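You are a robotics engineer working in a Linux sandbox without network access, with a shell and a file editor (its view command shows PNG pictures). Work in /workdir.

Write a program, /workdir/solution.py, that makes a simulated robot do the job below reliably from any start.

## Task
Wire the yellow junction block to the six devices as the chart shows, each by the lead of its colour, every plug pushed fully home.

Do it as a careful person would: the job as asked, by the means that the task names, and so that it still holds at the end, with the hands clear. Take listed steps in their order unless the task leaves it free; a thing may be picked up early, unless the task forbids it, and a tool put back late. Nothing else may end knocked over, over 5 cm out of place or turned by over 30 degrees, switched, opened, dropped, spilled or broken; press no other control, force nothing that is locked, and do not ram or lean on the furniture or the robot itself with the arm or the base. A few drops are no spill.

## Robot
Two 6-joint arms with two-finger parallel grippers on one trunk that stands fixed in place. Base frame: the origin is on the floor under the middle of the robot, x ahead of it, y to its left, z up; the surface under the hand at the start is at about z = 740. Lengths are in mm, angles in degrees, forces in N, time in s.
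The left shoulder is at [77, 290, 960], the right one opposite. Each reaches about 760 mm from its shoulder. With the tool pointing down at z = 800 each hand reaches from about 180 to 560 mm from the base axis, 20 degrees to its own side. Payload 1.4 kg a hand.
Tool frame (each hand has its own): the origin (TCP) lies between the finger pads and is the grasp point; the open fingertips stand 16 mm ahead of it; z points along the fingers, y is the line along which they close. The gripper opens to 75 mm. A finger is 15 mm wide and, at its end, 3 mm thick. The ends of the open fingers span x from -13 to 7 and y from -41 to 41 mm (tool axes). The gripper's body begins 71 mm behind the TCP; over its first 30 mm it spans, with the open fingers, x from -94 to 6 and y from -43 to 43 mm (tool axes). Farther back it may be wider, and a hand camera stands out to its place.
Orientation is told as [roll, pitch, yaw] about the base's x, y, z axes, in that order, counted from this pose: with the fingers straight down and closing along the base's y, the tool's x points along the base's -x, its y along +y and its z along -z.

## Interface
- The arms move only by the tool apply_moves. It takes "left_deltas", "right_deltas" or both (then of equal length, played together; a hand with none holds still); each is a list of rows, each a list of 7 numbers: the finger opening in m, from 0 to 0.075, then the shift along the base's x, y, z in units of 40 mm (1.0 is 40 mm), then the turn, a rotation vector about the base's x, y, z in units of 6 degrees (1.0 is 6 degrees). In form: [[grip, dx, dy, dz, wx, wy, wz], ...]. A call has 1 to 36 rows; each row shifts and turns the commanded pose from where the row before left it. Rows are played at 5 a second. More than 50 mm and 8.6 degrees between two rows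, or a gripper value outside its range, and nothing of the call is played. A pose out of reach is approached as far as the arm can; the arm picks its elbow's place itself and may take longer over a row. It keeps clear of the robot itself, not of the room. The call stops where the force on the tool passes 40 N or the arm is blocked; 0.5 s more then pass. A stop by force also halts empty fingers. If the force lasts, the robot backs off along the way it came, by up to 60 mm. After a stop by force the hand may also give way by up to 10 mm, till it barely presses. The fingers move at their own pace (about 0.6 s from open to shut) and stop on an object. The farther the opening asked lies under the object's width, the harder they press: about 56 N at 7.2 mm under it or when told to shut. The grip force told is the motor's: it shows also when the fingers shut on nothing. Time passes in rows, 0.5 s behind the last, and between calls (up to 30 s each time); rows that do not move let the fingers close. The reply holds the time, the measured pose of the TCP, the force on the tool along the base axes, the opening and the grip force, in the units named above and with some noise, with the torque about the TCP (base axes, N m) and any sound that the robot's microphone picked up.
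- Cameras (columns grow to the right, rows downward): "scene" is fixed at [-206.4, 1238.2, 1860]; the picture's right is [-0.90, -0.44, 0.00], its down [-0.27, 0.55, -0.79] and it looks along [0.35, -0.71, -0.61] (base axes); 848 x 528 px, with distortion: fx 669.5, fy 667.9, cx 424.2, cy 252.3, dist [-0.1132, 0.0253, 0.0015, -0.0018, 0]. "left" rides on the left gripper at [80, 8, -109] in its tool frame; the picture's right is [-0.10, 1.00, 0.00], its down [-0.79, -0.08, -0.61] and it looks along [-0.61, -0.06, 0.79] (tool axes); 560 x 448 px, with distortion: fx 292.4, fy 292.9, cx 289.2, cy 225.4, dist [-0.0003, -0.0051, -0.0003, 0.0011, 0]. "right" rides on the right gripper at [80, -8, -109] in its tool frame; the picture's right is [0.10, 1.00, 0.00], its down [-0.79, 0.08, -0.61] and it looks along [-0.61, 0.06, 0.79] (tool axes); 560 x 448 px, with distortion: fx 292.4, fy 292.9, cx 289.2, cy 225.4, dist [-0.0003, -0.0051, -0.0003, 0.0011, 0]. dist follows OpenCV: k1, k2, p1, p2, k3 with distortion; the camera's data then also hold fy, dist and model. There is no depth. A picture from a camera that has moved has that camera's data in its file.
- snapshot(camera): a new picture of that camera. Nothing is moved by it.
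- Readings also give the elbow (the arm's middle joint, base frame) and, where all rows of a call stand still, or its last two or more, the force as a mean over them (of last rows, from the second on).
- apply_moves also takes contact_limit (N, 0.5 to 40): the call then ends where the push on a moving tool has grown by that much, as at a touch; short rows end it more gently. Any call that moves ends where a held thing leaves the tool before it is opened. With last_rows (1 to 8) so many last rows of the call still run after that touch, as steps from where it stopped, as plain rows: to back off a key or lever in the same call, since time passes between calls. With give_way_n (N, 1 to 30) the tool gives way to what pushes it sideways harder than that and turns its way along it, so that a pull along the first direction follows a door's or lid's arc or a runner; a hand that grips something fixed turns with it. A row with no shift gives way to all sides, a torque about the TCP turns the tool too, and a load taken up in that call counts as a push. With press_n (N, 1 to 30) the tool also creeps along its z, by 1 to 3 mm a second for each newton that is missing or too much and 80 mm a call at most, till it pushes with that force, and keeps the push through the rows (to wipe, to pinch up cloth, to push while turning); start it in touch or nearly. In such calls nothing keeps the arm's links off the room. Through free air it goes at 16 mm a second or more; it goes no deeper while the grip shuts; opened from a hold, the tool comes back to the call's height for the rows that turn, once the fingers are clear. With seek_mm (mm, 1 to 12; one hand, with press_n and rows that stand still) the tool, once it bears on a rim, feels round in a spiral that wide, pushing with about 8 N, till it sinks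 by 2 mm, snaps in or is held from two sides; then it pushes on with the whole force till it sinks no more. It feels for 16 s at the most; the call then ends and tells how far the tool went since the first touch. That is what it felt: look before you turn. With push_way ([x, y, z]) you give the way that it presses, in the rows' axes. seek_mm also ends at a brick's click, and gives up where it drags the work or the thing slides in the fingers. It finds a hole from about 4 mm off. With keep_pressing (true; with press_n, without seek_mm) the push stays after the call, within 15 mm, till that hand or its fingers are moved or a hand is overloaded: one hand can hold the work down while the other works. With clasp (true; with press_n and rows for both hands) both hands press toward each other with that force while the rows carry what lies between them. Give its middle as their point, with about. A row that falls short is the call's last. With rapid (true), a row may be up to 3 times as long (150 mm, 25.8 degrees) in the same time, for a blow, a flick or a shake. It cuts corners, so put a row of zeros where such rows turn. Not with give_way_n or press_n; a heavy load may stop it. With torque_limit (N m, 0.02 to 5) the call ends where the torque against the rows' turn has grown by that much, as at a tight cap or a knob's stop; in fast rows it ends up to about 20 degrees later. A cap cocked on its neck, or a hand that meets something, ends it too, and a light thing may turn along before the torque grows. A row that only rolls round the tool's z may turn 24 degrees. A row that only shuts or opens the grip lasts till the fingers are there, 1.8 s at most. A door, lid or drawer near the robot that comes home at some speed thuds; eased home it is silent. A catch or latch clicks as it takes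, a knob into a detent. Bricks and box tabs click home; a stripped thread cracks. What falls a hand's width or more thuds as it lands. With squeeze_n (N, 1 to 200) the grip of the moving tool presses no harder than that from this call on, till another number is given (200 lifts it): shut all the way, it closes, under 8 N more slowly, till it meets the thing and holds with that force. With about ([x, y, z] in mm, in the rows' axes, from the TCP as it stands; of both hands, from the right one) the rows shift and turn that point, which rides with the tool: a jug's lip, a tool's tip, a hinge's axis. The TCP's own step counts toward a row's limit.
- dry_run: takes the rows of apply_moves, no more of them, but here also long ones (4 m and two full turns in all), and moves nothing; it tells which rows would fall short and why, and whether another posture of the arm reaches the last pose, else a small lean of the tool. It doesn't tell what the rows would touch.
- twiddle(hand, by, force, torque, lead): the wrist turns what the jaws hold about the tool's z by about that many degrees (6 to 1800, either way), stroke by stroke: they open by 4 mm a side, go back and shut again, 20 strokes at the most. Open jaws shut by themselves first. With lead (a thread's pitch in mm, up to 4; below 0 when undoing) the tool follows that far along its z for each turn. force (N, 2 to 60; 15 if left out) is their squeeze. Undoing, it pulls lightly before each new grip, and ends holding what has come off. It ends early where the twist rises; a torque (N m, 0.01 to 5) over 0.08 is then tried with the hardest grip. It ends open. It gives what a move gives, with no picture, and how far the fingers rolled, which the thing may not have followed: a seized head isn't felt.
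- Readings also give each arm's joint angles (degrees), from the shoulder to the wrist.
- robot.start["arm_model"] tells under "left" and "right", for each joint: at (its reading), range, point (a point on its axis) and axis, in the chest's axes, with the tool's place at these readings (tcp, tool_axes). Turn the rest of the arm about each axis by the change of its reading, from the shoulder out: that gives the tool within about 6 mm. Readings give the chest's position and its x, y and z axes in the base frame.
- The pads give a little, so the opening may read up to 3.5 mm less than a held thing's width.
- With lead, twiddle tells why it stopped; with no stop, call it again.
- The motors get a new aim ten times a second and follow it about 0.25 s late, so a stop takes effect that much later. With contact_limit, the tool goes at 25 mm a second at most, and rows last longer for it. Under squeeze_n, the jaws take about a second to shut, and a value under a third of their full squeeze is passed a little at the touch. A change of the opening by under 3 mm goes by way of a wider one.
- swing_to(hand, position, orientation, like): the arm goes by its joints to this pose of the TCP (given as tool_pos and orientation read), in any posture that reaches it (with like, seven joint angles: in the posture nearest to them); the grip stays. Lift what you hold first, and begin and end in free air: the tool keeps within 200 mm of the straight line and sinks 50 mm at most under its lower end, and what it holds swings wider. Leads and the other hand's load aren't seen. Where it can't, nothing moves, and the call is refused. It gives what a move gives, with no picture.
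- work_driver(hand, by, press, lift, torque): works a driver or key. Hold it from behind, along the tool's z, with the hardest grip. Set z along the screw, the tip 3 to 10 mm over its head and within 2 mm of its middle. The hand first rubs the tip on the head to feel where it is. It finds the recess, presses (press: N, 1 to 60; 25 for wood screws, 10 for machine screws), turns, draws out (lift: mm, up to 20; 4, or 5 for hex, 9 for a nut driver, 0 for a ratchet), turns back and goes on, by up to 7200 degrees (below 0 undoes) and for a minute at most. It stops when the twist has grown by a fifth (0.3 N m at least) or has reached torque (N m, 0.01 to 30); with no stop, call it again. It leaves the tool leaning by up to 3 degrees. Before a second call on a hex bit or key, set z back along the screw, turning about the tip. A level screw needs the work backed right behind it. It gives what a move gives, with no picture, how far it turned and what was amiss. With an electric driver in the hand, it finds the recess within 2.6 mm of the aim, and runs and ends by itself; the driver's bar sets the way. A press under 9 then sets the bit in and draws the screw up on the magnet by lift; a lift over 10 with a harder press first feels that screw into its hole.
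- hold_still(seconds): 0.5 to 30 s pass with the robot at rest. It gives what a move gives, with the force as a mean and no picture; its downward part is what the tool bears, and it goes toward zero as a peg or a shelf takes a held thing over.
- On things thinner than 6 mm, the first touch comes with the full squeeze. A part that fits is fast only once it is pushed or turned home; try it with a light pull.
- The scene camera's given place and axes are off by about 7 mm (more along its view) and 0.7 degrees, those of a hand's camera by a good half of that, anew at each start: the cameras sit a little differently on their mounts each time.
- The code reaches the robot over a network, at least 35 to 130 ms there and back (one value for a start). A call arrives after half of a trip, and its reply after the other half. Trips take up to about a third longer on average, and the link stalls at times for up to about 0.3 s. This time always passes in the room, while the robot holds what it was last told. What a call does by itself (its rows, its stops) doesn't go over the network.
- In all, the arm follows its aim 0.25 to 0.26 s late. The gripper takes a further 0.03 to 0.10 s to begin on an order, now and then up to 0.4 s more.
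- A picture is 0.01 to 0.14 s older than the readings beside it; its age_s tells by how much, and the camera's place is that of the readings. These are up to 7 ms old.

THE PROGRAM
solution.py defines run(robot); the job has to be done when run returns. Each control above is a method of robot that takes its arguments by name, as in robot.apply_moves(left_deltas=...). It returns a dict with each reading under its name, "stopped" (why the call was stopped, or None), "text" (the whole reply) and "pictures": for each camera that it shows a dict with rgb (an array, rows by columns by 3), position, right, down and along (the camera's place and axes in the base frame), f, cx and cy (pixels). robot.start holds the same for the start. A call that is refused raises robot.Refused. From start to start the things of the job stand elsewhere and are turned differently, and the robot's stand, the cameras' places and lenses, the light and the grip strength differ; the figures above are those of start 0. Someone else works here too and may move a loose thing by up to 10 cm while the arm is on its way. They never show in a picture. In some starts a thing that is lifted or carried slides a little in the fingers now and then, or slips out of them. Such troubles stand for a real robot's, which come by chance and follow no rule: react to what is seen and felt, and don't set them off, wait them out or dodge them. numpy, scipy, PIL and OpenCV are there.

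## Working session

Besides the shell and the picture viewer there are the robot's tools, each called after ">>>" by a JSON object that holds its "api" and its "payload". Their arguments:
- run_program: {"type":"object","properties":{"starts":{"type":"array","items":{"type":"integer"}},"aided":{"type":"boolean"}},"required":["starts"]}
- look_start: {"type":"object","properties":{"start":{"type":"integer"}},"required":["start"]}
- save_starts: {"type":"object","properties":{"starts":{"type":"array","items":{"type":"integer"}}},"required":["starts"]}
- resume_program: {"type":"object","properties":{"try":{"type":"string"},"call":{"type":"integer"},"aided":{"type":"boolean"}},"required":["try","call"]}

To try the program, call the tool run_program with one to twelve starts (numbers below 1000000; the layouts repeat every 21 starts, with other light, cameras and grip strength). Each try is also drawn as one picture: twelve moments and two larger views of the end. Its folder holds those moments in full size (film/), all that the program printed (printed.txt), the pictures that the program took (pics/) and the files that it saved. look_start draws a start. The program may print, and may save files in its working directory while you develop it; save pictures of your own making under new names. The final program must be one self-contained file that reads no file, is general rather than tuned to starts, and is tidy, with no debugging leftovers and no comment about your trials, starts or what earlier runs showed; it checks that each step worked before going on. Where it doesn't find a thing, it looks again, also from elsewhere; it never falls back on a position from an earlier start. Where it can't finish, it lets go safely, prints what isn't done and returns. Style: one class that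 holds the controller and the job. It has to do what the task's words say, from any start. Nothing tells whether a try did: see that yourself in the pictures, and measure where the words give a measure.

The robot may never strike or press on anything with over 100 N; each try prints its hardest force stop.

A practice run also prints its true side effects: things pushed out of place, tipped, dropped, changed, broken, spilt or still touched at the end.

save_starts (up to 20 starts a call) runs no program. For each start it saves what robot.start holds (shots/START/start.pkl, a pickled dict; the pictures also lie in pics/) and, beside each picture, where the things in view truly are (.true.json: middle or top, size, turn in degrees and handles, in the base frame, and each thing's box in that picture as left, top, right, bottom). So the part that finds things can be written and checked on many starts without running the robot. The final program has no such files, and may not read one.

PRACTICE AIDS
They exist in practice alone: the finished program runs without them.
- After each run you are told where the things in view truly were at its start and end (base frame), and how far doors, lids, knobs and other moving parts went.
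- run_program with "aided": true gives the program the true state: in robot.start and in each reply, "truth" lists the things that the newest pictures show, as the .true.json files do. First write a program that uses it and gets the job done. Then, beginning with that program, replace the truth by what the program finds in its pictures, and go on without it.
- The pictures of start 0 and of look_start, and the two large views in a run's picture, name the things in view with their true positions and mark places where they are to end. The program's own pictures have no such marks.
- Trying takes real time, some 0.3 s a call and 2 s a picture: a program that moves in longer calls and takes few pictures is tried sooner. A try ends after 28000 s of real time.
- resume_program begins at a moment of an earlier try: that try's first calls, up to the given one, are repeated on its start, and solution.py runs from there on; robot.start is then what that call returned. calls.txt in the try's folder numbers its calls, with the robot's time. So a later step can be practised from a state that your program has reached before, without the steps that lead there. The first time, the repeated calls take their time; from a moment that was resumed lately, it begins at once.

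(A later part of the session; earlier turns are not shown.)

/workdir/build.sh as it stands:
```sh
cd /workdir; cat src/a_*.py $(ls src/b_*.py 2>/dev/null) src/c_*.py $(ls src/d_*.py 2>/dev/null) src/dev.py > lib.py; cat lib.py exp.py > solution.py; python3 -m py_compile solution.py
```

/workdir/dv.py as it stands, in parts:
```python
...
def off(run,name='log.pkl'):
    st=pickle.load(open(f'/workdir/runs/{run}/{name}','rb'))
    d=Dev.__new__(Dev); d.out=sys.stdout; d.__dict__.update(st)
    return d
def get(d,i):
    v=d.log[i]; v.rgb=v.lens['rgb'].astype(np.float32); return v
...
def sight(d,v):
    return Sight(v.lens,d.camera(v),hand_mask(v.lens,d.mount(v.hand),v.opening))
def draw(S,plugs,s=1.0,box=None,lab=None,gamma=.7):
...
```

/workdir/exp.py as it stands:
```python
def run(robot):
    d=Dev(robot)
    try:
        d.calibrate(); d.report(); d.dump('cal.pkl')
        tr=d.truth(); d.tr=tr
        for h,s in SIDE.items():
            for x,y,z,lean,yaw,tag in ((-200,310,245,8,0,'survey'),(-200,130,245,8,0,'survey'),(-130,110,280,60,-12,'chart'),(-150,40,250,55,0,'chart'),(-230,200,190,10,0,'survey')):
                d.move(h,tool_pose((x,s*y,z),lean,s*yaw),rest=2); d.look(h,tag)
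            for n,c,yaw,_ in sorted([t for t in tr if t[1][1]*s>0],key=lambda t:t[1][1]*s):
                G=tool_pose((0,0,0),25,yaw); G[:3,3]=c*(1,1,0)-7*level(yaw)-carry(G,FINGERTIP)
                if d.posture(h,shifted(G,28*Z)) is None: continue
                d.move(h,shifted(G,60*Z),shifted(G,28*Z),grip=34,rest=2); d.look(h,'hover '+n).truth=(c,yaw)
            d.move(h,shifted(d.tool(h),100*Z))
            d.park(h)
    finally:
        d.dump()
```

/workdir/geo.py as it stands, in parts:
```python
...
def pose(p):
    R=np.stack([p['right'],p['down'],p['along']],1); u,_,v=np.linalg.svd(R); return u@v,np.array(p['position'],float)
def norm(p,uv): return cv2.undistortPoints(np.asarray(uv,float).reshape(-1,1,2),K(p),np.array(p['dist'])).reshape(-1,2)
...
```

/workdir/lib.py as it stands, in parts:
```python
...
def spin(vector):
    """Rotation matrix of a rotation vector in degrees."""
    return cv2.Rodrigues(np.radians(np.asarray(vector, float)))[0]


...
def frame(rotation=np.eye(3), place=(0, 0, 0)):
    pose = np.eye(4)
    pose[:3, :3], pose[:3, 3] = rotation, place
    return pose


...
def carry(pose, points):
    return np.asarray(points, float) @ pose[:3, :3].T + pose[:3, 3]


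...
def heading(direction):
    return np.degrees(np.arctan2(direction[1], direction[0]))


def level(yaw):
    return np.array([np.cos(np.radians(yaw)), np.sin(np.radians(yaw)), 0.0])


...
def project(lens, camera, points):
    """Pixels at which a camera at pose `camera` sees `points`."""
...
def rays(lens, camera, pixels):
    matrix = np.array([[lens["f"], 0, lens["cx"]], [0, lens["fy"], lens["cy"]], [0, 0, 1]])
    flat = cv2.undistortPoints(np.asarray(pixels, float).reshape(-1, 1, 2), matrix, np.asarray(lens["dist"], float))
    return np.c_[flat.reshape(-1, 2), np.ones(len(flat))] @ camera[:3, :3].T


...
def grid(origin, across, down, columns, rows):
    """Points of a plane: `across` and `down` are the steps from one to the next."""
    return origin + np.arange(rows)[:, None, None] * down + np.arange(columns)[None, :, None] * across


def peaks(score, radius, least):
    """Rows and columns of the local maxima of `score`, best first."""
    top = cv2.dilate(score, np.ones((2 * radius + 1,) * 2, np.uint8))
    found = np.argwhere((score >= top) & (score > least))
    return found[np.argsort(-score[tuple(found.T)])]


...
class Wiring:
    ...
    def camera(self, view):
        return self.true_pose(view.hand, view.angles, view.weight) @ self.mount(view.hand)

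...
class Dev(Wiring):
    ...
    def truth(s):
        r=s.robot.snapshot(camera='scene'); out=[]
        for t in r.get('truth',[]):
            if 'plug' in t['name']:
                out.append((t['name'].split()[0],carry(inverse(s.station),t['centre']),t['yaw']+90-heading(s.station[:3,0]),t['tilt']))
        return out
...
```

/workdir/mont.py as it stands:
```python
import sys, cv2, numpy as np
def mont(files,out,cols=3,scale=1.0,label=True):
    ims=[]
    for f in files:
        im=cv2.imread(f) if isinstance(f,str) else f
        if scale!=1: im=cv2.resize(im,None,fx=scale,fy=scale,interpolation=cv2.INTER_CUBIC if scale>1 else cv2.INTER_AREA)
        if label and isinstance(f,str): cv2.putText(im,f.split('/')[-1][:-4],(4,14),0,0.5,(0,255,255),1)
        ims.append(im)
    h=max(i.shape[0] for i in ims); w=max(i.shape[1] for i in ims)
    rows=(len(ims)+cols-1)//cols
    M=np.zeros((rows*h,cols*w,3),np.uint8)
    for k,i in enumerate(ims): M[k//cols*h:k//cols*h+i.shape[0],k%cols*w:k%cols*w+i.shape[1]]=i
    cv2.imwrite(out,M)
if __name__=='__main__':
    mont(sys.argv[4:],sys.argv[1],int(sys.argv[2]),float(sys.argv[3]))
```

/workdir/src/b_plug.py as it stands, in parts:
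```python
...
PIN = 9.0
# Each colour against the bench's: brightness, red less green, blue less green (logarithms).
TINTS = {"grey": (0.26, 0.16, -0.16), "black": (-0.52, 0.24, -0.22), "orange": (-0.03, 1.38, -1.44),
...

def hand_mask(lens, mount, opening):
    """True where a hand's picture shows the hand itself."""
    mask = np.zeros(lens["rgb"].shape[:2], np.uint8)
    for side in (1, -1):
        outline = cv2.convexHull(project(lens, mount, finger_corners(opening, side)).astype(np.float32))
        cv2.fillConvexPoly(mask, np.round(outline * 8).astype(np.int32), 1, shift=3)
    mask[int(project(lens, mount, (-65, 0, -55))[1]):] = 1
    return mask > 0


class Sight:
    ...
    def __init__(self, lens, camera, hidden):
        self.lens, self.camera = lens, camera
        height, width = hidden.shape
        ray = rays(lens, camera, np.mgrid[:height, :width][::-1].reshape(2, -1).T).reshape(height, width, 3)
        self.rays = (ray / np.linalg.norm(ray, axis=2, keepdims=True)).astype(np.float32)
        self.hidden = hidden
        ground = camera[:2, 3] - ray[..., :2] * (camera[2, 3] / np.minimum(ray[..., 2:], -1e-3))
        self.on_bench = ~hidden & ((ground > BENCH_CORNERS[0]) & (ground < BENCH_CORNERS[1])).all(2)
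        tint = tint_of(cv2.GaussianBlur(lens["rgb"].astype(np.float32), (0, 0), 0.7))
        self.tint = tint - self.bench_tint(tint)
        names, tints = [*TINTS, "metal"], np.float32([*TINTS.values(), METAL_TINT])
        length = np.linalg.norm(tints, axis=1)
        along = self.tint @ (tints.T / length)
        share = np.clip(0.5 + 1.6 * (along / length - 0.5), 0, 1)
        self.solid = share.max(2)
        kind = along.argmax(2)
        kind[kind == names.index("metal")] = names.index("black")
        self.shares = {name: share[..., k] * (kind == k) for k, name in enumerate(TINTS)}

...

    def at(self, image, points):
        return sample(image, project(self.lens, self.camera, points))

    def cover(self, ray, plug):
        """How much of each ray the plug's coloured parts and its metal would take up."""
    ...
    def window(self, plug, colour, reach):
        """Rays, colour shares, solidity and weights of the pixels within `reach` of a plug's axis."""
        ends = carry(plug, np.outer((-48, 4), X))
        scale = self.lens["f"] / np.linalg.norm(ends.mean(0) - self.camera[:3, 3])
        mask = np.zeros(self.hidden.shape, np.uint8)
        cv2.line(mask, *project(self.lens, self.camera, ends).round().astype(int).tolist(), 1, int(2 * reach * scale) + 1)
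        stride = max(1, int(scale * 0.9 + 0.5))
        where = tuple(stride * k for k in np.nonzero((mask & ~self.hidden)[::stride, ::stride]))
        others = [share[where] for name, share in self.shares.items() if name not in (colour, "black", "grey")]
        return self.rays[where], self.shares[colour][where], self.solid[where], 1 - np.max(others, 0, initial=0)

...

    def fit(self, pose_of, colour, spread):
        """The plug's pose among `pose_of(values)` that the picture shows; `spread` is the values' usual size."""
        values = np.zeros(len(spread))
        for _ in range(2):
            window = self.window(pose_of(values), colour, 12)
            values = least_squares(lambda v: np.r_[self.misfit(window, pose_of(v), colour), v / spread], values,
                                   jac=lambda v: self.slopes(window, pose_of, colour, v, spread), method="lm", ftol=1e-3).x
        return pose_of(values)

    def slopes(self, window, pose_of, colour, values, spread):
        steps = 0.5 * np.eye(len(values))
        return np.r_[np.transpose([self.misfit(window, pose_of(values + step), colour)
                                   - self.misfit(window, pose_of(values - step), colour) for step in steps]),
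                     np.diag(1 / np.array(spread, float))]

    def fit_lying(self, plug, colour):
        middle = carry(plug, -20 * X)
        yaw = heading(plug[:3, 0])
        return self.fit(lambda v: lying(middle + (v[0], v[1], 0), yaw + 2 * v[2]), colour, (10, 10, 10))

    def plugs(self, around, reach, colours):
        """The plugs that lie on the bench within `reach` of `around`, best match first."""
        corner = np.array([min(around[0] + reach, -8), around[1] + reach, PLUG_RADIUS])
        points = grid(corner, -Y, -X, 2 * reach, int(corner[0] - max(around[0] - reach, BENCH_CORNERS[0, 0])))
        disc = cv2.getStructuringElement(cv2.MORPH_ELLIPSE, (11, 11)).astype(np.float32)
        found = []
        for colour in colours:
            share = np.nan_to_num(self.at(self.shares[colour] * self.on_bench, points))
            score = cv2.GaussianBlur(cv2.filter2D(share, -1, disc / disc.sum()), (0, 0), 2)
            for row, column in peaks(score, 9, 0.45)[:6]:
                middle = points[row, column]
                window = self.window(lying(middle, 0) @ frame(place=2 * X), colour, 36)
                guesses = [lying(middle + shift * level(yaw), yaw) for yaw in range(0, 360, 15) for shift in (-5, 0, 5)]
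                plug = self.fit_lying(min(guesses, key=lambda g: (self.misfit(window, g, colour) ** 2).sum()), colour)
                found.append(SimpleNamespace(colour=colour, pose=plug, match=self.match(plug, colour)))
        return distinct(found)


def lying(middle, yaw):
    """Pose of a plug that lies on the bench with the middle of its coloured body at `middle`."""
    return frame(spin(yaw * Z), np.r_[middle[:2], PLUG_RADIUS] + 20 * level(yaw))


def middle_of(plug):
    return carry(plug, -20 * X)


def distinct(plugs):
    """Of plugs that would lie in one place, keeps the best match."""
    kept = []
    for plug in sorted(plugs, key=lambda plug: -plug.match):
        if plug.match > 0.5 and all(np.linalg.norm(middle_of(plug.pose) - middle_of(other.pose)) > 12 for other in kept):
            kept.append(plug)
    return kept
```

View /workdir/tmp/a.png

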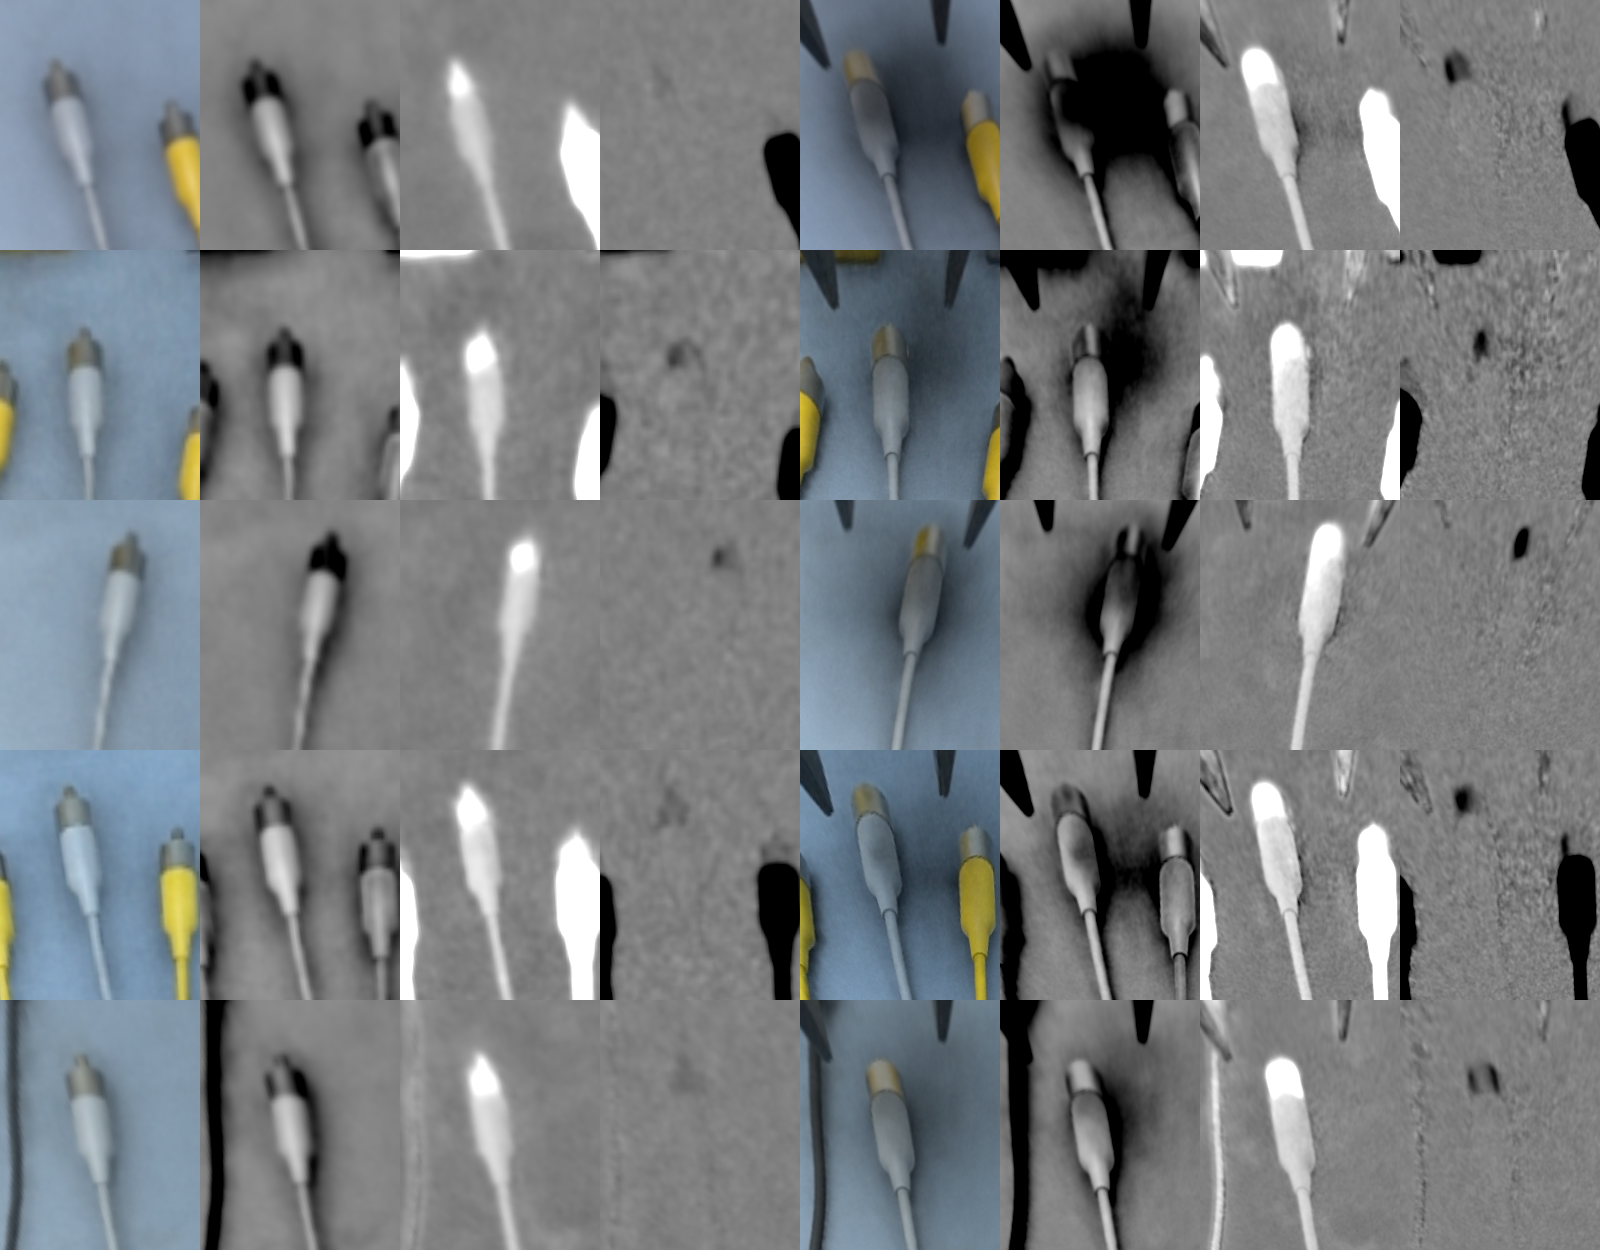

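```bash
cd /workdir && python3 - <<'E'
s=open('src/b_plug.py').read()
a=s.index("# Each colour against"); b=s.index("def hand_mask")
s=s[:a]+'''# Each colour against the bench's, as logarithms: red over blue, and magenta over green.
VIVID = {"orange": (1.41, -0.02), "yellow": (1.46, -0.41), "green": (0.04, -0.47), "purple": (0.0, 0.43)}
NEUTRAL = 0.19                     # red over blue of grey, black and metal
COLOURS = [*VIVID, "grey", "black"]
BENCH_CORNERS = np.array([(-330, -425), (-3, 470)])


def tint_of(rgb):
    """Logarithms of red over blue, of magenta over green, and of the brightness."""
    return np.log(rgb + 3) @ np.float32([[1, 0.5, 1 / 3], [0, -1, 1 / 3], [-1, 0.5, 1 / 3]])


def ramp(value, low, high):
    return np.clip((value - low) / (high - low), 0, 1)


def finger_corners(opening, side):
    """Corners of a finger in the tool frame."""
    corners = np.array([(7, 0, 16.5), (-3, 0, 16.5), (7, 3, 16.5), (-3, 3, 16.5),
                        (7, 0, -50), (-62, 0, -50), (7, 22, -50), (-62, 22, -50)])
    return (corners + opening / 2 * Y) * (1, side, 1)


'''+s[b:]
a=s.index("        self.tint = tint - self"); b=s.index("    def at(self")
s=s[:a]+'''        self.tint = tint = tint - self.bench_tint(tint)
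        tints = np.float32(list(VIVID.values()))
        length = np.linalg.norm(tints, axis=1)
        along = tint[..., :2] @ (tints.T / length)
        self.shares = {name: ramp(along[..., k] / length[k], 0.25, 0.75) * (along.argmax(2) == k)
                       for k, name in enumerate(VIVID)}
        vivid = np.max(list(self.shares.values()), axis=0)
        self.near_vivid = cv2.dilate(ramp(vivid, 0.1, 0.6), np.ones((5, 5), np.uint8))
        neutral = ramp(tint[..., 0] / NEUTRAL, 0.25, 0.75) * (1 - self.near_vivid)
        light = ramp(tint[..., 2], -0.3, -0.1)
        self.shares.update(grey=neutral * light, black=neutral * (1 - light))
        self.solid = np.maximum(vivid, neutral)

    def bench_tint(self, tint):
        """The bench's own tint at each pixel, soft shadows included."""
        small, weight = tint[::4, ::4], self.on_bench[::4, ::4].astype(np.float32)
        bench = np.median(small[weight > 0] if weight.any() else small.reshape(-1, 3), axis=0)
        for spread, reach in ((0.12, 24), (0.08, 10), (0.07, 4)):
            alike = weight * np.exp(-((small - bench)[..., :2] ** 2).sum(2) / spread ** 2).astype(np.float32)
            bench = ((cv2.GaussianBlur(small * alike[..., None], (0, 0), reach) + 0.01 * bench)
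                     / (cv2.GaussianBlur(alike, (0, 0), reach)[..., None] + 0.01))
        return cv2.resize(bench.astype(np.float32), tint.shape[1::-1])

'''+s[b:]
a=s.index("        others = [share"); b=s.index("    def fit(self")
s=s[:a]+'''        others = np.max([self.shares[name][where] for name in VIVID if name != colour], axis=0)
        return SimpleNamespace(rays=self.rays[where], own=self.shares[colour][where], solid=self.solid[where],
                               uncovered=1 - others, plain=1 - self.near_vivid[where])

    def misfit(self, window, plug):
        coloured, metal = self.cover(window.rays, plug)
        return np.r_[(window.own - coloured) * (1 - metal) * window.uncovered,
                     (window.solid - coloured - metal) * window.plain]

    def match(self, plug, colour):
        """From 0 to 1: how well the picture shows a plug of that colour at that pose."""
        window = self.window(plug, colour, 11)
        coloured, metal = self.cover(window.rays, plug)
        if coloured.sum() < 20 or metal.sum() < 3:
            return 0.0
        own = window.own * (1 - metal)
        shape = (own * coloured).sum() / np.sqrt((own * own).sum() * (window.uncovered * coloured ** 2).sum() + 1e-3)
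        collar = 1 - ((1 - window.solid) * window.plain * metal).sum() / metal.sum()
        return float(shape * min(1.0, 0.25 + collar))

'''+s[b:]
s=s.replace("self.misfit(window, pose_of(v), colour)","self.misfit(window, pose_of(v))").replace("self.slopes(window, pose_of, colour, v, spread)","self.slopes(window, pose_of, v, spread)").replace("def slopes(self, window, pose_of, colour, values","def slopes(self, window, pose_of, values").replace("pose_of(values + step), colour)","pose_of(values + step))").replace("pose_of(values - step), colour)","pose_of(values - step))").replace("self.misfit(window, g, colour)","self.misfit(window, g)")
s=s.replace("peaks(score, 9, 0.45)[:6]","peaks(score, 9, 0.6)[:5]")
s=s.replace("(-65, 0, -55))[1]","(-62, 0, -50))[1]")
open('src/b_plug.py','w').write(s)
E
sh build.sh; sed -i 's/TINTS/COLOURS/' t6.py
cat > t6.py <<'E'
from dv import *
ims=[]
for run in ('010_start7','010_start12','010_start2'):
    d=off(run)
    sv=[i for i,v in enumerate(d.log) if v.tag=='survey']
    for i in (sv[0],sv[1],sv[4]):
        v=get(d,i); t=time.time(); S=sight(d,v); t1=time.time()
        P=S.plugs(np.array([-150,S.camera[1,3]]),260,COLOURS); print(round(t1-t,2),round(time.time()-t1,2),len(P))
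        ims.append(draw(S,P,1.15,(0,100,560,448)))
mont(ims,'tmp/a.png',3)
E
python3 t6.py
```

```text
0.07 0.48 7
0.06 0.45 7
0.06 0.31 7
0.06 0.3 6
0.06 0.38 8
0.06 0.36 8
0.06 0.44 7
0.05 0.43 8
0.05 0.58 9
```

View /workdir/tmp/a.png

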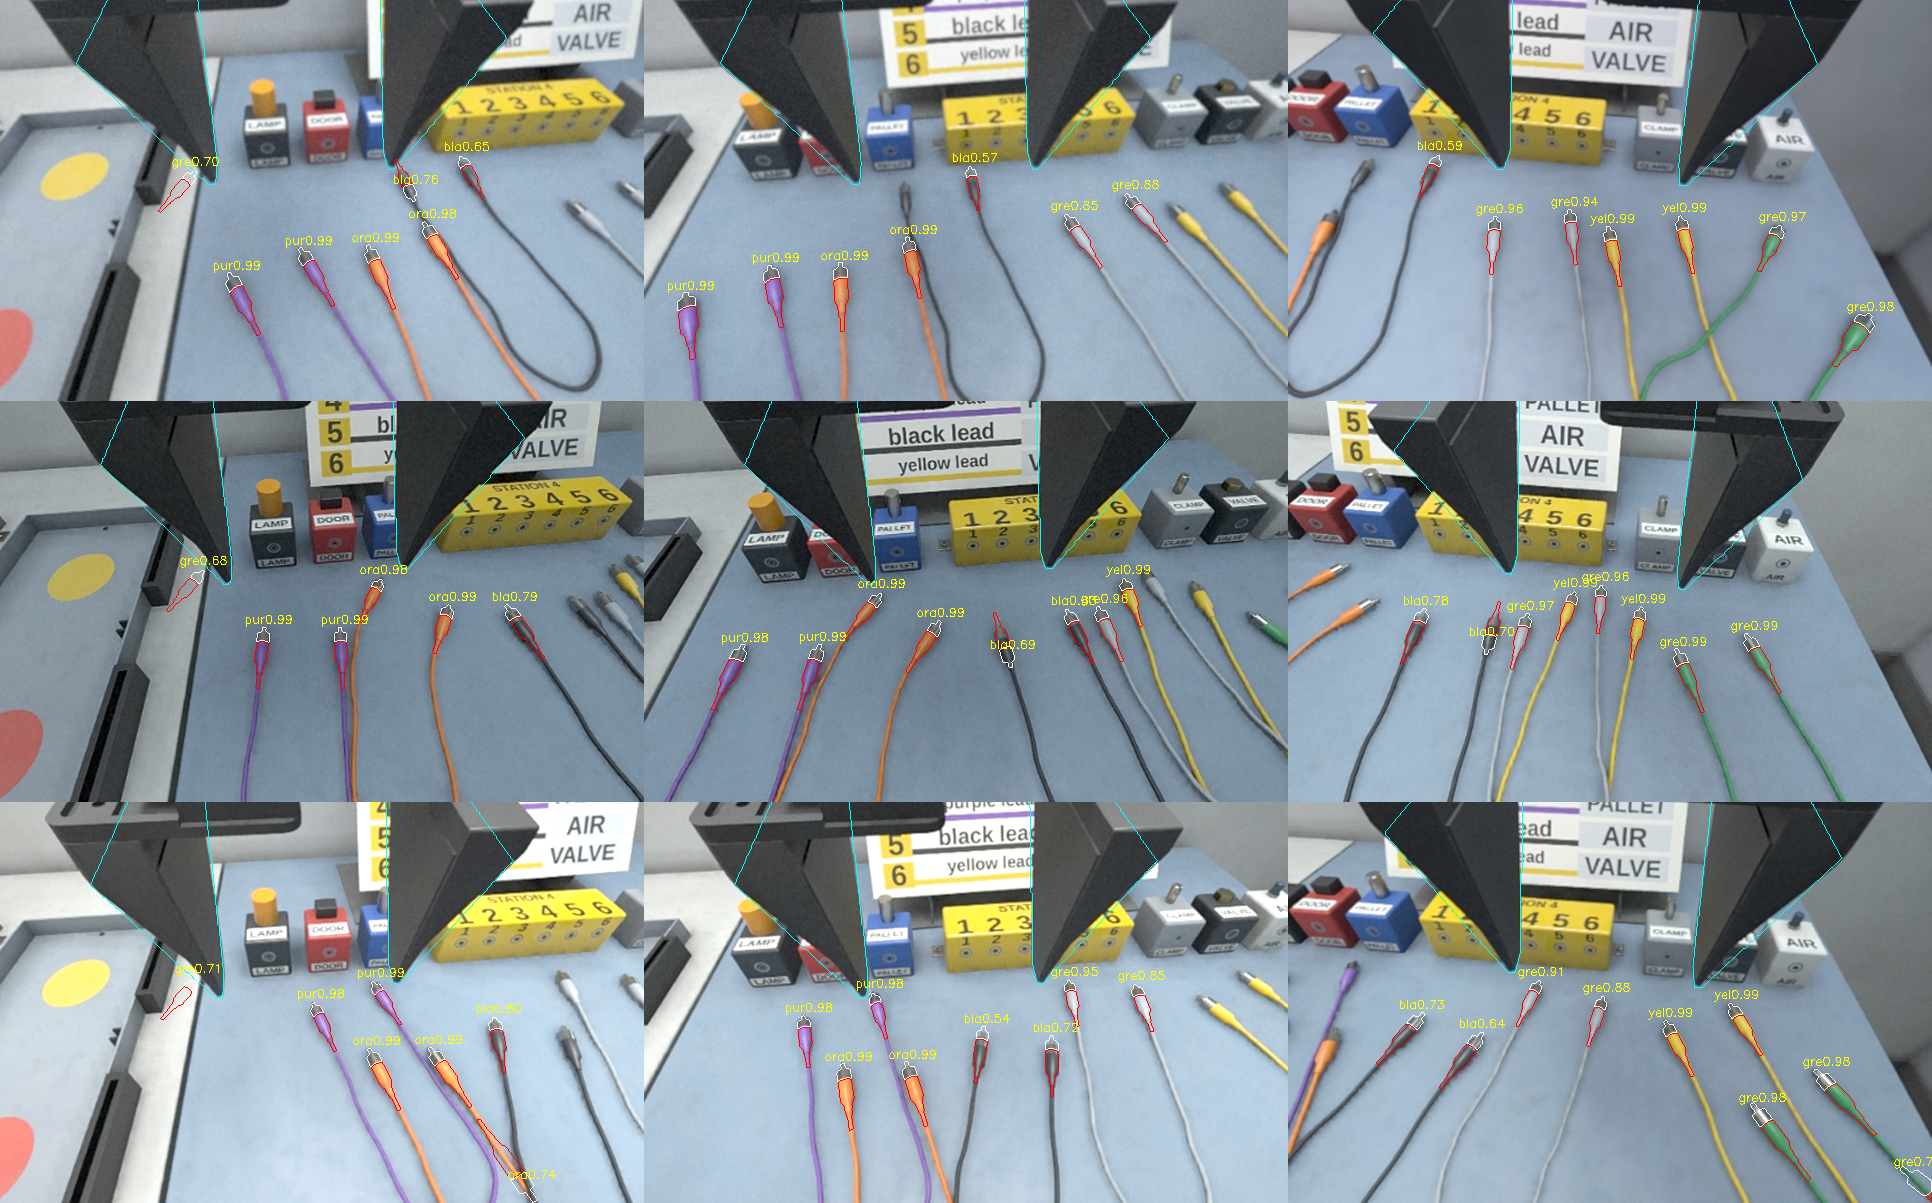

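```bash
cd /workdir && python3 - <<'E'
s=open('src/b_plug.py').read()
s=s.replace("""        light = ramp(tint[..., 2], -0.3, -0.1)
        self.shares.update(grey=neutral * light, black=neutral * (1 - light))
        self.solid = np.maximum(vivid, neutral)
""","""        black = ramp(-tint[..., 2], 0.17, 0.42) * ramp(tint[..., 0], 0.0, 0.07) * (1 - vivid)
        self.shares.update(grey=neutral * ramp(tint[..., 2], -0.35, -0.15), black=black)
        self.solid = np.max([vivid, neutral, black], axis=0)
""")
s=s.replace("""        for spread, reach in ((0.12, 24), (0.08, 10), (0.07, 4)):
            alike = weight * np.exp(-((small - bench)[..., :2] ** 2).sum(2) / spread ** 2).astype(np.float32)
""","""        for spread, reach in ((0.12, 24), (0.08, 10), (0.07, 4), (0.06, 2.5)):
            alike = weight * np.exp(-(((small - bench) * (1, 1, 0.2)) ** 2).sum(2) / spread ** 2).astype(np.float32)
""")
open('src/b_plug.py','w').write(s)
E
sh build.sh
cat > t7.py <<'E'
from dv import *
ims=[]
for run in ('010_start7','010_start12','010_start2','010_start16','010_start3'):
    d=off(run)
    c=[t for t in d.tr if t[0]=='black'][1][1]
    sv=[i for i,v in enumerate(d.log) if v.tag=='survey']; hv=[i for i,v in enumerate(d.log) if v.tag=='hover black']
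    for i in (sv[1],hv[0]):
        v=get(d,i); S=sight(d,v)
        cc=c if v.truth is None else v.truth[0]
        pts=grid(cc+np.array([45,40,0]),-Y/2.2,-X/2.2,180,220)
        im=np.nan_to_num(S.at(v.rgb,pts)); T=np.nan_to_num(S.at(S.tint,pts))
        g=lambda a: cv2.cvtColor(np.clip(128+np.nan_to_num(a),0,255).astype(np.uint8),cv2.COLOR_GRAY2BGR)
        ims+= [(np.clip((im/255)**.8*1.2,0,1)*255).astype(np.uint8)[...,::-1],g(T[...,2]*150),g(T[...,0]*500),g(S.at(S.shares['black'],pts)*255-128),g(S.at(S.solid,pts)*255-128)]
mont(ims,'tmp/a.png',10)
E
python3 t7.py
```

```text
(no output)
```

View /workdir/tmp/a.png

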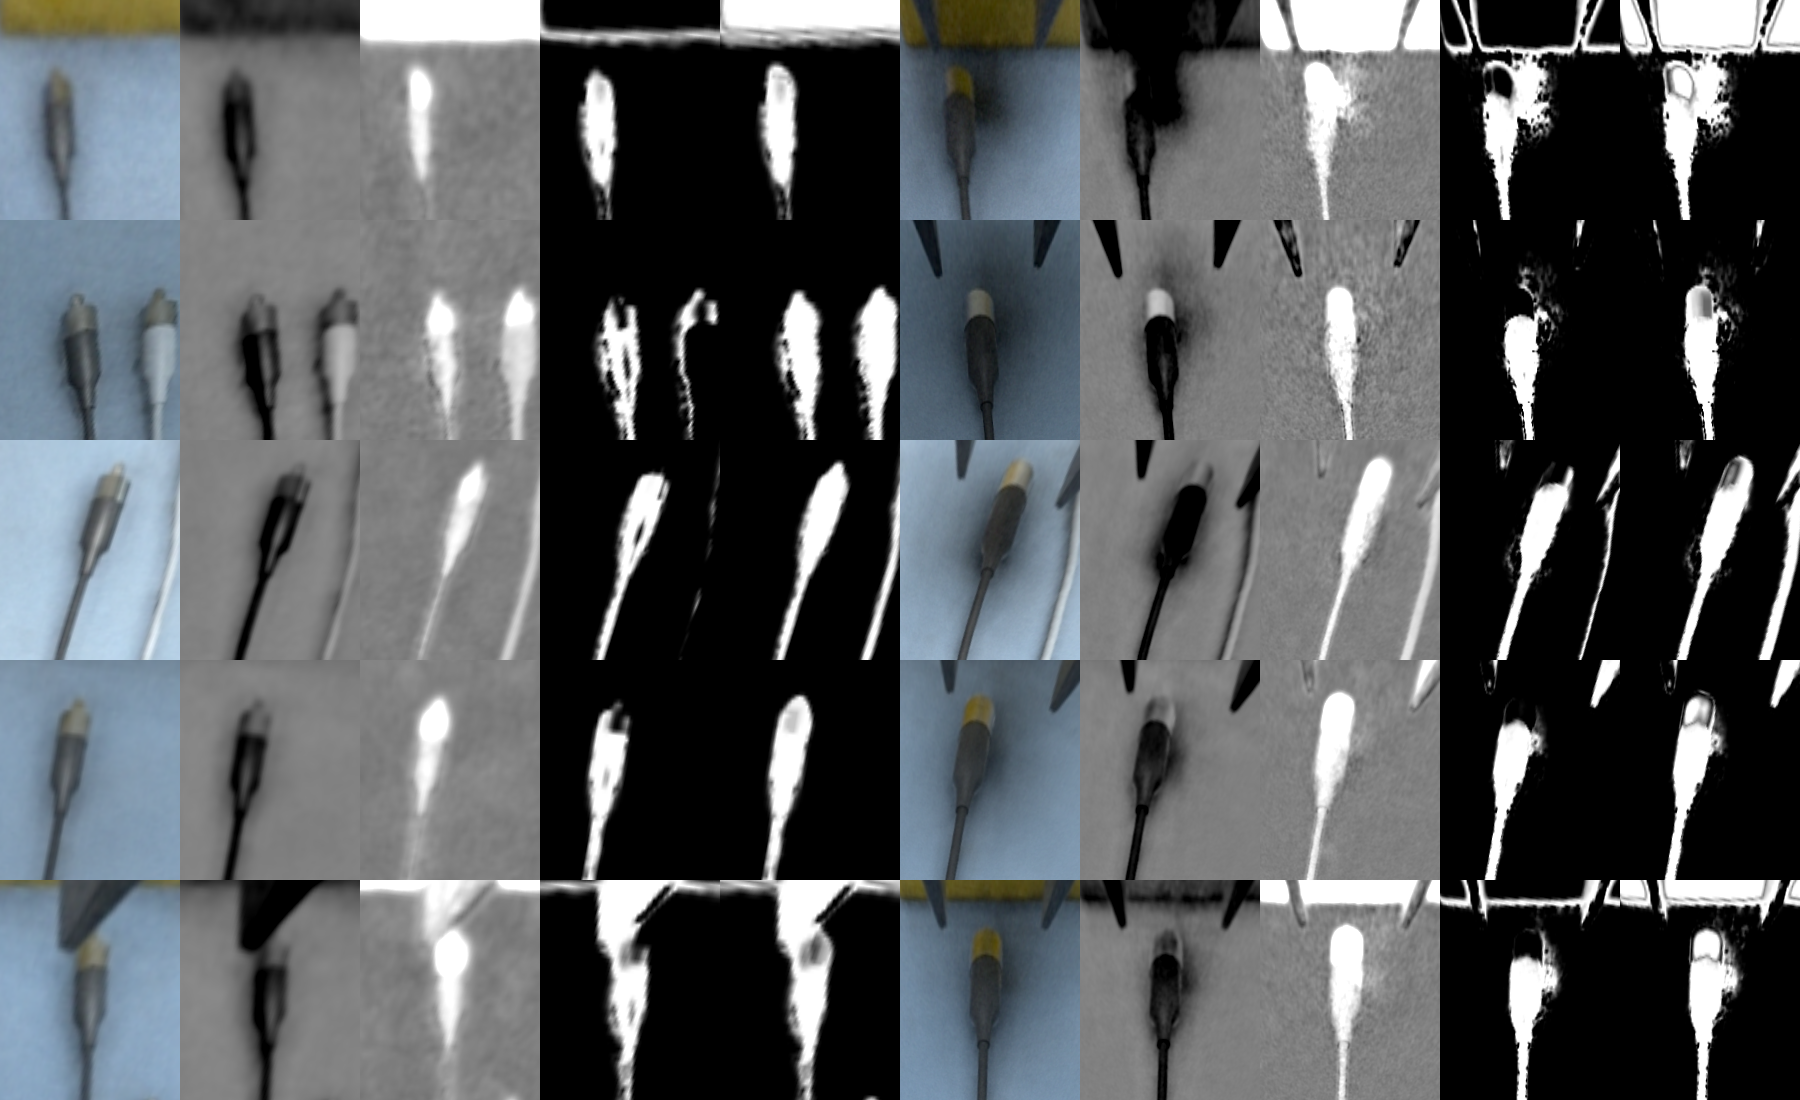

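```bash
cd /workdir && python3 - <<'E'
s=open('src/b_plug.py').read()
s=s.replace("""        neutral = ramp(tint[..., 0] / NEUTRAL, 0.25, 0.75) * (1 - self.near_vivid)
        black = ramp(-tint[..., 2], 0.17, 0.42) * ramp(tint[..., 0], 0.0, 0.07) * (1 - vivid)
        self.shares.update(grey=neutral * ramp(tint[..., 2], -0.35, -0.15), black=black)
""","""        neutral = ramp(tint[..., 0] / NEUTRAL, 0.25, 0.75)
        dark = ramp(-tint[..., 2], 0.15, 0.35)
        black = dark * ramp(tint[..., 0] - 0.15 * tint[..., 2], 0.07, 0.17) * (1 - vivid)
        self.shares.update(grey=neutral * (1 - dark) * (1 - self.near_vivid), black=black)
""")
s=s.replace("(7, 22, -50), (-62, 22, -50)","(7, 24, -50), (-62, 24, -50)")
s=s.replace("(-3, 470)","(-3, 455)")
open('src/b_plug.py','w').write(s)
E
sh build.sh
cat > t8.py <<'E'
from dv import *
E={}; FP=[]; ims=[]
for run in ('010_start7','010_start12','010_start2','010_start16','010_start3'):
    d=off(run); det=[]
    for i,v in enumerate(d.log):
        if not v.tag or v.tag=='chart': continue
        v=get(d,i); S=sight(d,v)
        if v.tag=='survey': P=S.plugs(np.array([-150,S.camera[1,3]]),220,COLOURS)
        else: P=S.plugs(v.truth[0],35,[v.tag.split()[1]]); P=sorted(P,key=lambda p:-p.match)[:1]
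        if v.tag!='survey' and not P: print('miss',run,i,v.tag)
        for p in P:
            if p.colour=='yellow': E.setdefault(('yellow','survey'),[]).append((0,0,0,p.match)); continue
            c=carry(p.pose,-18*X); t=min([t for t in d.tr if t[0]==p.colour],key=lambda t:np.linalg.norm(t[1]-c))
            if np.linalg.norm(t[1]-c)>25 or abs((heading(p.pose[:3,0])-t[2]+180)%360-180)>30: FP.append((run[9:],i,p.colour,round(p.match,2)))
            else: det.append((v.tag.split()[0],p,c,t))
    A=np.array([c[:2] for _,p,c,t in det]); B=np.array([t[1][:2] for _,p,c,t in det])
    f=lambda q:(B@spin(q[2]*Z)[:2,:2].T+q[:2]-A)
    q=least_squares(lambda q:f(q).ravel(),np.zeros(3),loss='soft_l1').x; print(run,q.round(1))
    for (tag,p,c,t),e in zip(det,-f(q)):
        E.setdefault((p.colour,tag),[]).append((e@level(t[2])[:2],e@level(t[2]+90)[:2],heading(p.pose[:3,0])-t[2]-q[2],p.match))
for k in sorted(E):
    a=np.array(E[k]); print(k,len(a),'mean',a.mean(0).round(1)[:3],'sd',a.std(0).round(1)[:3],'max',np.abs(a).max(0).round(1)[:3],'match',np.percentile(a[:,3],[0,20,50]).round(2))
print(FP)
E
python3 t8.py
```

```text
010_start7 [-7.8 15.3  2. ]
010_start12 [-15.2   4.8   0.8]
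010_start2 [ 6.7 -9.2 -0.9]
010_start16 [1.7 9.1 0.7]
010_start3 [-5.7 -0.  -0.3]
('black', 'hover') 8 mean [ 0.9 -0.3 -0.9] sd [1.8 0.8 0.9] max [3.7 1.7 2.6] match [0.88 0.93 0.98]
('black', 'survey') 30 mean [-0.5  0.  -0.4] sd [1.7 1.2 0.9] max [4.8 3.1 2.4] match [0.93 0.97 0.98]
('green', 'hover') 10 mean [-0.6  0.9  0.3] sd [1.2 1.  0.4] max [2.1 3.2 1. ] match [0.99 0.99 0.99]
('green', 'survey') 26 mean [-1.1  1.5  0.1] sd [1.9 1.4 0.6] max [5.8 4.6 1.4] match [0.97 0.98 0.99]
('grey', 'hover') 5 mean [ 3.2 -0.6  0.5] sd [1.9 1.  0.3] max [7.  1.6 0.9] match [0.84 0.88 0.98]
('grey', 'survey') 28 mean [1.6 1.  0.6] sd [1.3 1.3 0.8] max [4.7 3.7 2.1] match [0.76 0.94 0.96]
('orange', 'hover') 9 mean [ 0.7  0.2 -0.1] sd [1.3 0.7 0.6] max [2.4 1.3 1. ] match [0.98 0.99 0.99]
('orange', 'survey') 30 mean [-0.3 -1.  -0.2] sd [0.9 0.8 0.9] max [3.2 2.6 2.1] match [0.97 0.99 0.99]
('purple', 'hover') 5 mean [-0.2  0.2  0.1] sd [1.8 0.9 0.1] max [3.6 1.6 0.3] match [0.97 0.99 0.99]
('purple', 'survey') 26 mean [-1.1 -1.5  0.3] sd [1.4 1.  0.5] max [5.3 3.7 1.3] match [0.95 0.99 0.99]
('yellow', 'survey') 30 mean [0. 0. 0.] sd [0. 0. 0.] max [0. 0. 0.] match [0.67 0.99 0.99]
[('7', 16, 'grey', 0.73), ('7', 16, 'grey', 0.71), ('7', 16, 'grey', 0.69), ('7', 16, 'grey', 0.69), ('7', 16, 'grey', 0.68), ('7', 17, 'purple', 0.81), ('7', 20, 'black', 0.83), ('7', 20, 'black', 0.68), ('7', 25, 'purple', 0.81), ('7', 27, 'grey', 0.65), ('12', 16, 'grey', 0.72), ('12', 16, 'grey', 0.71), ('12', 16, 'grey', 0.69), ('12', 16, 'grey', 0.68), ('12', 20, 'grey', 0.8), ('12', 20, 'black', 0.59), ('12', 20, 'black', 0.57), ('12', 24, 'purple', 0.84), ('12', 25, 'purple', 0.82), ('12', 26, 'grey', 0.57), ('12', 31, 'black', 0.76), ('2', 16, 'black', 0.74), ('2', 16, 'grey', 0.72), ('2', 16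, 'grey', 0.71), ('2', 16, 'grey', 0.71), ('2', 16, 'grey', 0.7), ('2', 16, 'grey', 0.67), ('2', 31, 'black', 0.95), ('2', 31, 'grey', 0.66), ('2', 32, 'grey', 0.7), ('2', 33, 'grey', 0.68), ('16', 16, 'grey', 0.8), ('16', 16, 'grey', 0.73), ('16', 16, 'grey', 0.72), ('16', 16, 'grey', 0.71), ('16', 16, 'grey', 0.7), ('16', 20, 'black', 0.52), ('16', 27, 'grey', 0.65), ('16', 31, 'green', 0.67), ('16', 32, 'grey', 0.78), ('3', 16, 'purple', 0.85), ('3', 16, 'grey', 0.81), ('3', 16, 'grey', 0.75), ('3', 16, 'grey', 0.72), ('3', 16, 'grey', 0.7), ('3', 20, 'black', 0.52), ('3', 21, 'grey', 0.85), ('3', 22, 'black', 0.75), ('3', 23, 'orange', 0.84), ('3', 25, 'purple', 0.82), ('3', 26, 'purple', 0.8), ('3', 27, 'grey', 0.65), ('3', 33, 'grey', 0.81)]
```

```bash
cd /workdir && python3 - <<'E'
s=open('src/b_plug.py').read()
s=s.replace("""                window = self.window(lying(middle, 0) @ frame(place=2 * X), colour, 36)
                guesses = [lying(middle + shift * level(yaw), yaw) for yaw in range(0, 360, 15) for shift in (-5, 0, 5)]
                plug = self.fit_lying(min(guesses, key=lambda g: (self.misfit(window, g) ** 2).sum()), colour)
                found.append(SimpleNamespace(colour=colour, pose=plug, match=self.match(plug, colour)))
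""","""                window = self.window(lying(middle, 0) @ frame(place=2 * X), colour, 30)
                guesses = sorted((lying(middle + shift * level(yaw), yaw) for yaw in range(0, 360, 15) for shift in (-6, 0, 6)),
                                 key=lambda guess: (self.misfit(window, guess) ** 2).sum())
                for guess in guesses[0], next(other for other in guesses if other[:3, 0] @ guesses[0][:3, 0] < -0.7):
                    plug = self.fit_lying(guess, colour)
                    found.append(SimpleNamespace(colour=colour, pose=plug, match=self.match(plug, colour)))
""")
s=s.replace("""        if coloured.sum() < 20 or metal.sum() < 3:
            return 0.0
""","""        shown = self.at(~self.hidden, carry(plug, np.outer((-42, -30, -20, -10, 0), X))[None])
        if not (shown > 0.5).all() or metal.sum() < 3:
            return 0.0
""")
s=s.replace("""        return float(shape * min(1.0, 0.25 + collar))""","""        crowd = window.solid[coloured + metal < 0.1].mean()
        return float(shape * min(1.0, 0.25 + collar) * min(1.0, 1.6 - crowd))""")
s=s.replace("plug.match > 0.5 and","plug.match > 0.6 and").replace("middle_of(other.pose)) > 12","middle_of(other.pose)) > 13")
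open('src/b_plug.py','w').write(s)
s=open('t8.py').read()
s=s.replace("FP.append((run[9:],i,p.colour,round(p.match,2)))","FP.append((run[9:],i,p.colour,round(p.match,2))); q=np.array([560,448])-project(S.lens,S.camera,c); q=np.clip(q,[60,60],[500,388]).astype(int); ims.append(draw(S,[p],2,(q[0]-60,q[1]-60,q[0]+60,q[1]+60),FP[-1]))")
s+="\nif ims: mont(ims[:28],'tmp/a.png',7)\n"
open('t8.py','w').write(s)
E
sh build.sh; time python3 t8.py
```

```text
010_start7 [-7.9 15.2  2. ]
010_start12 [-15.1   4.9   0.9]
010_start2 [ 6.8 -9.1 -0.9]
010_start16 [1.8 9.1 0.7]
010_start3 [-5.6  0.3 -0.3]
('black', 'hover') 10 mean [ 0.8 -0.2 -1. ] sd [1.7 0.8 0.9] max [3.6 1.7 2.5] match [0.88 0.93 0.97]
('black', 'survey') 30 mean [-0.6 -0.  -0.4] sd [1.8 1.1 0.9] max [6.1 3.  2.4] match [0.93 0.97 0.98]
('green', 'hover') 10 mean [-0.8  1.   0.3] sd [1.2 1.1 0.4] max [2.7 3.4 1.1] match [0.99 0.99 0.99]
('green', 'survey') 26 mean [-1.2  1.5  0.1] sd [1.8 1.5 0.6] max [5.8 4.7 1.5] match [0.97 0.98 0.99]
('grey', 'hover') 10 mean [ 2.7 -0.2  0.2] sd [1.7 1.3 0.6] max [7.1 2.6 1. ] match [0.84 0.94 0.98]
('grey', 'survey') 29 mean [1.3 1.  0.6] sd [1.5 1.4 0.8] max [4.7 3.6 2.1] match [0.89 0.94 0.96]
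('orange', 'hover') 10 mean [ 0.5  0.2 -0.1] sd [1.4 0.6 0.6] max [2.5 1.3 1. ] match [0.97 0.99 0.99]
('orange', 'survey') 30 mean [-0.3 -1.  -0.2] sd [0.9 0.8 0.9] max [3.2 2.6 2.4] match [0.97 0.99 0.99]
('purple', 'hover') 10 mean [0.1 0.4 0.1] sd [1.4 1.  0.3] max [3.7 1.7 0.9] match [0.97 0.99 0.99]
('purple', 'survey') 26 mean [-1.  -1.5  0.3] sd [1.1 1.  0.5] max [3.8 3.8 1.2] match [0.97 0.99 0.99]
('yellow', 'survey') 29 mean [0. 0. 0.] sd [0. 0. 0.] max [0. 0. 0.] match [0.71 0.99 0.99]
[('7', 17, 'purple', 0.94), ('7', 20, 'black', 0.68), ('2', 16, 'orange', 0.73), ('3', 27, 'grey', 0.65)]
real	0m26.450s
user	0m34.552s
sys	0m0.244s
```

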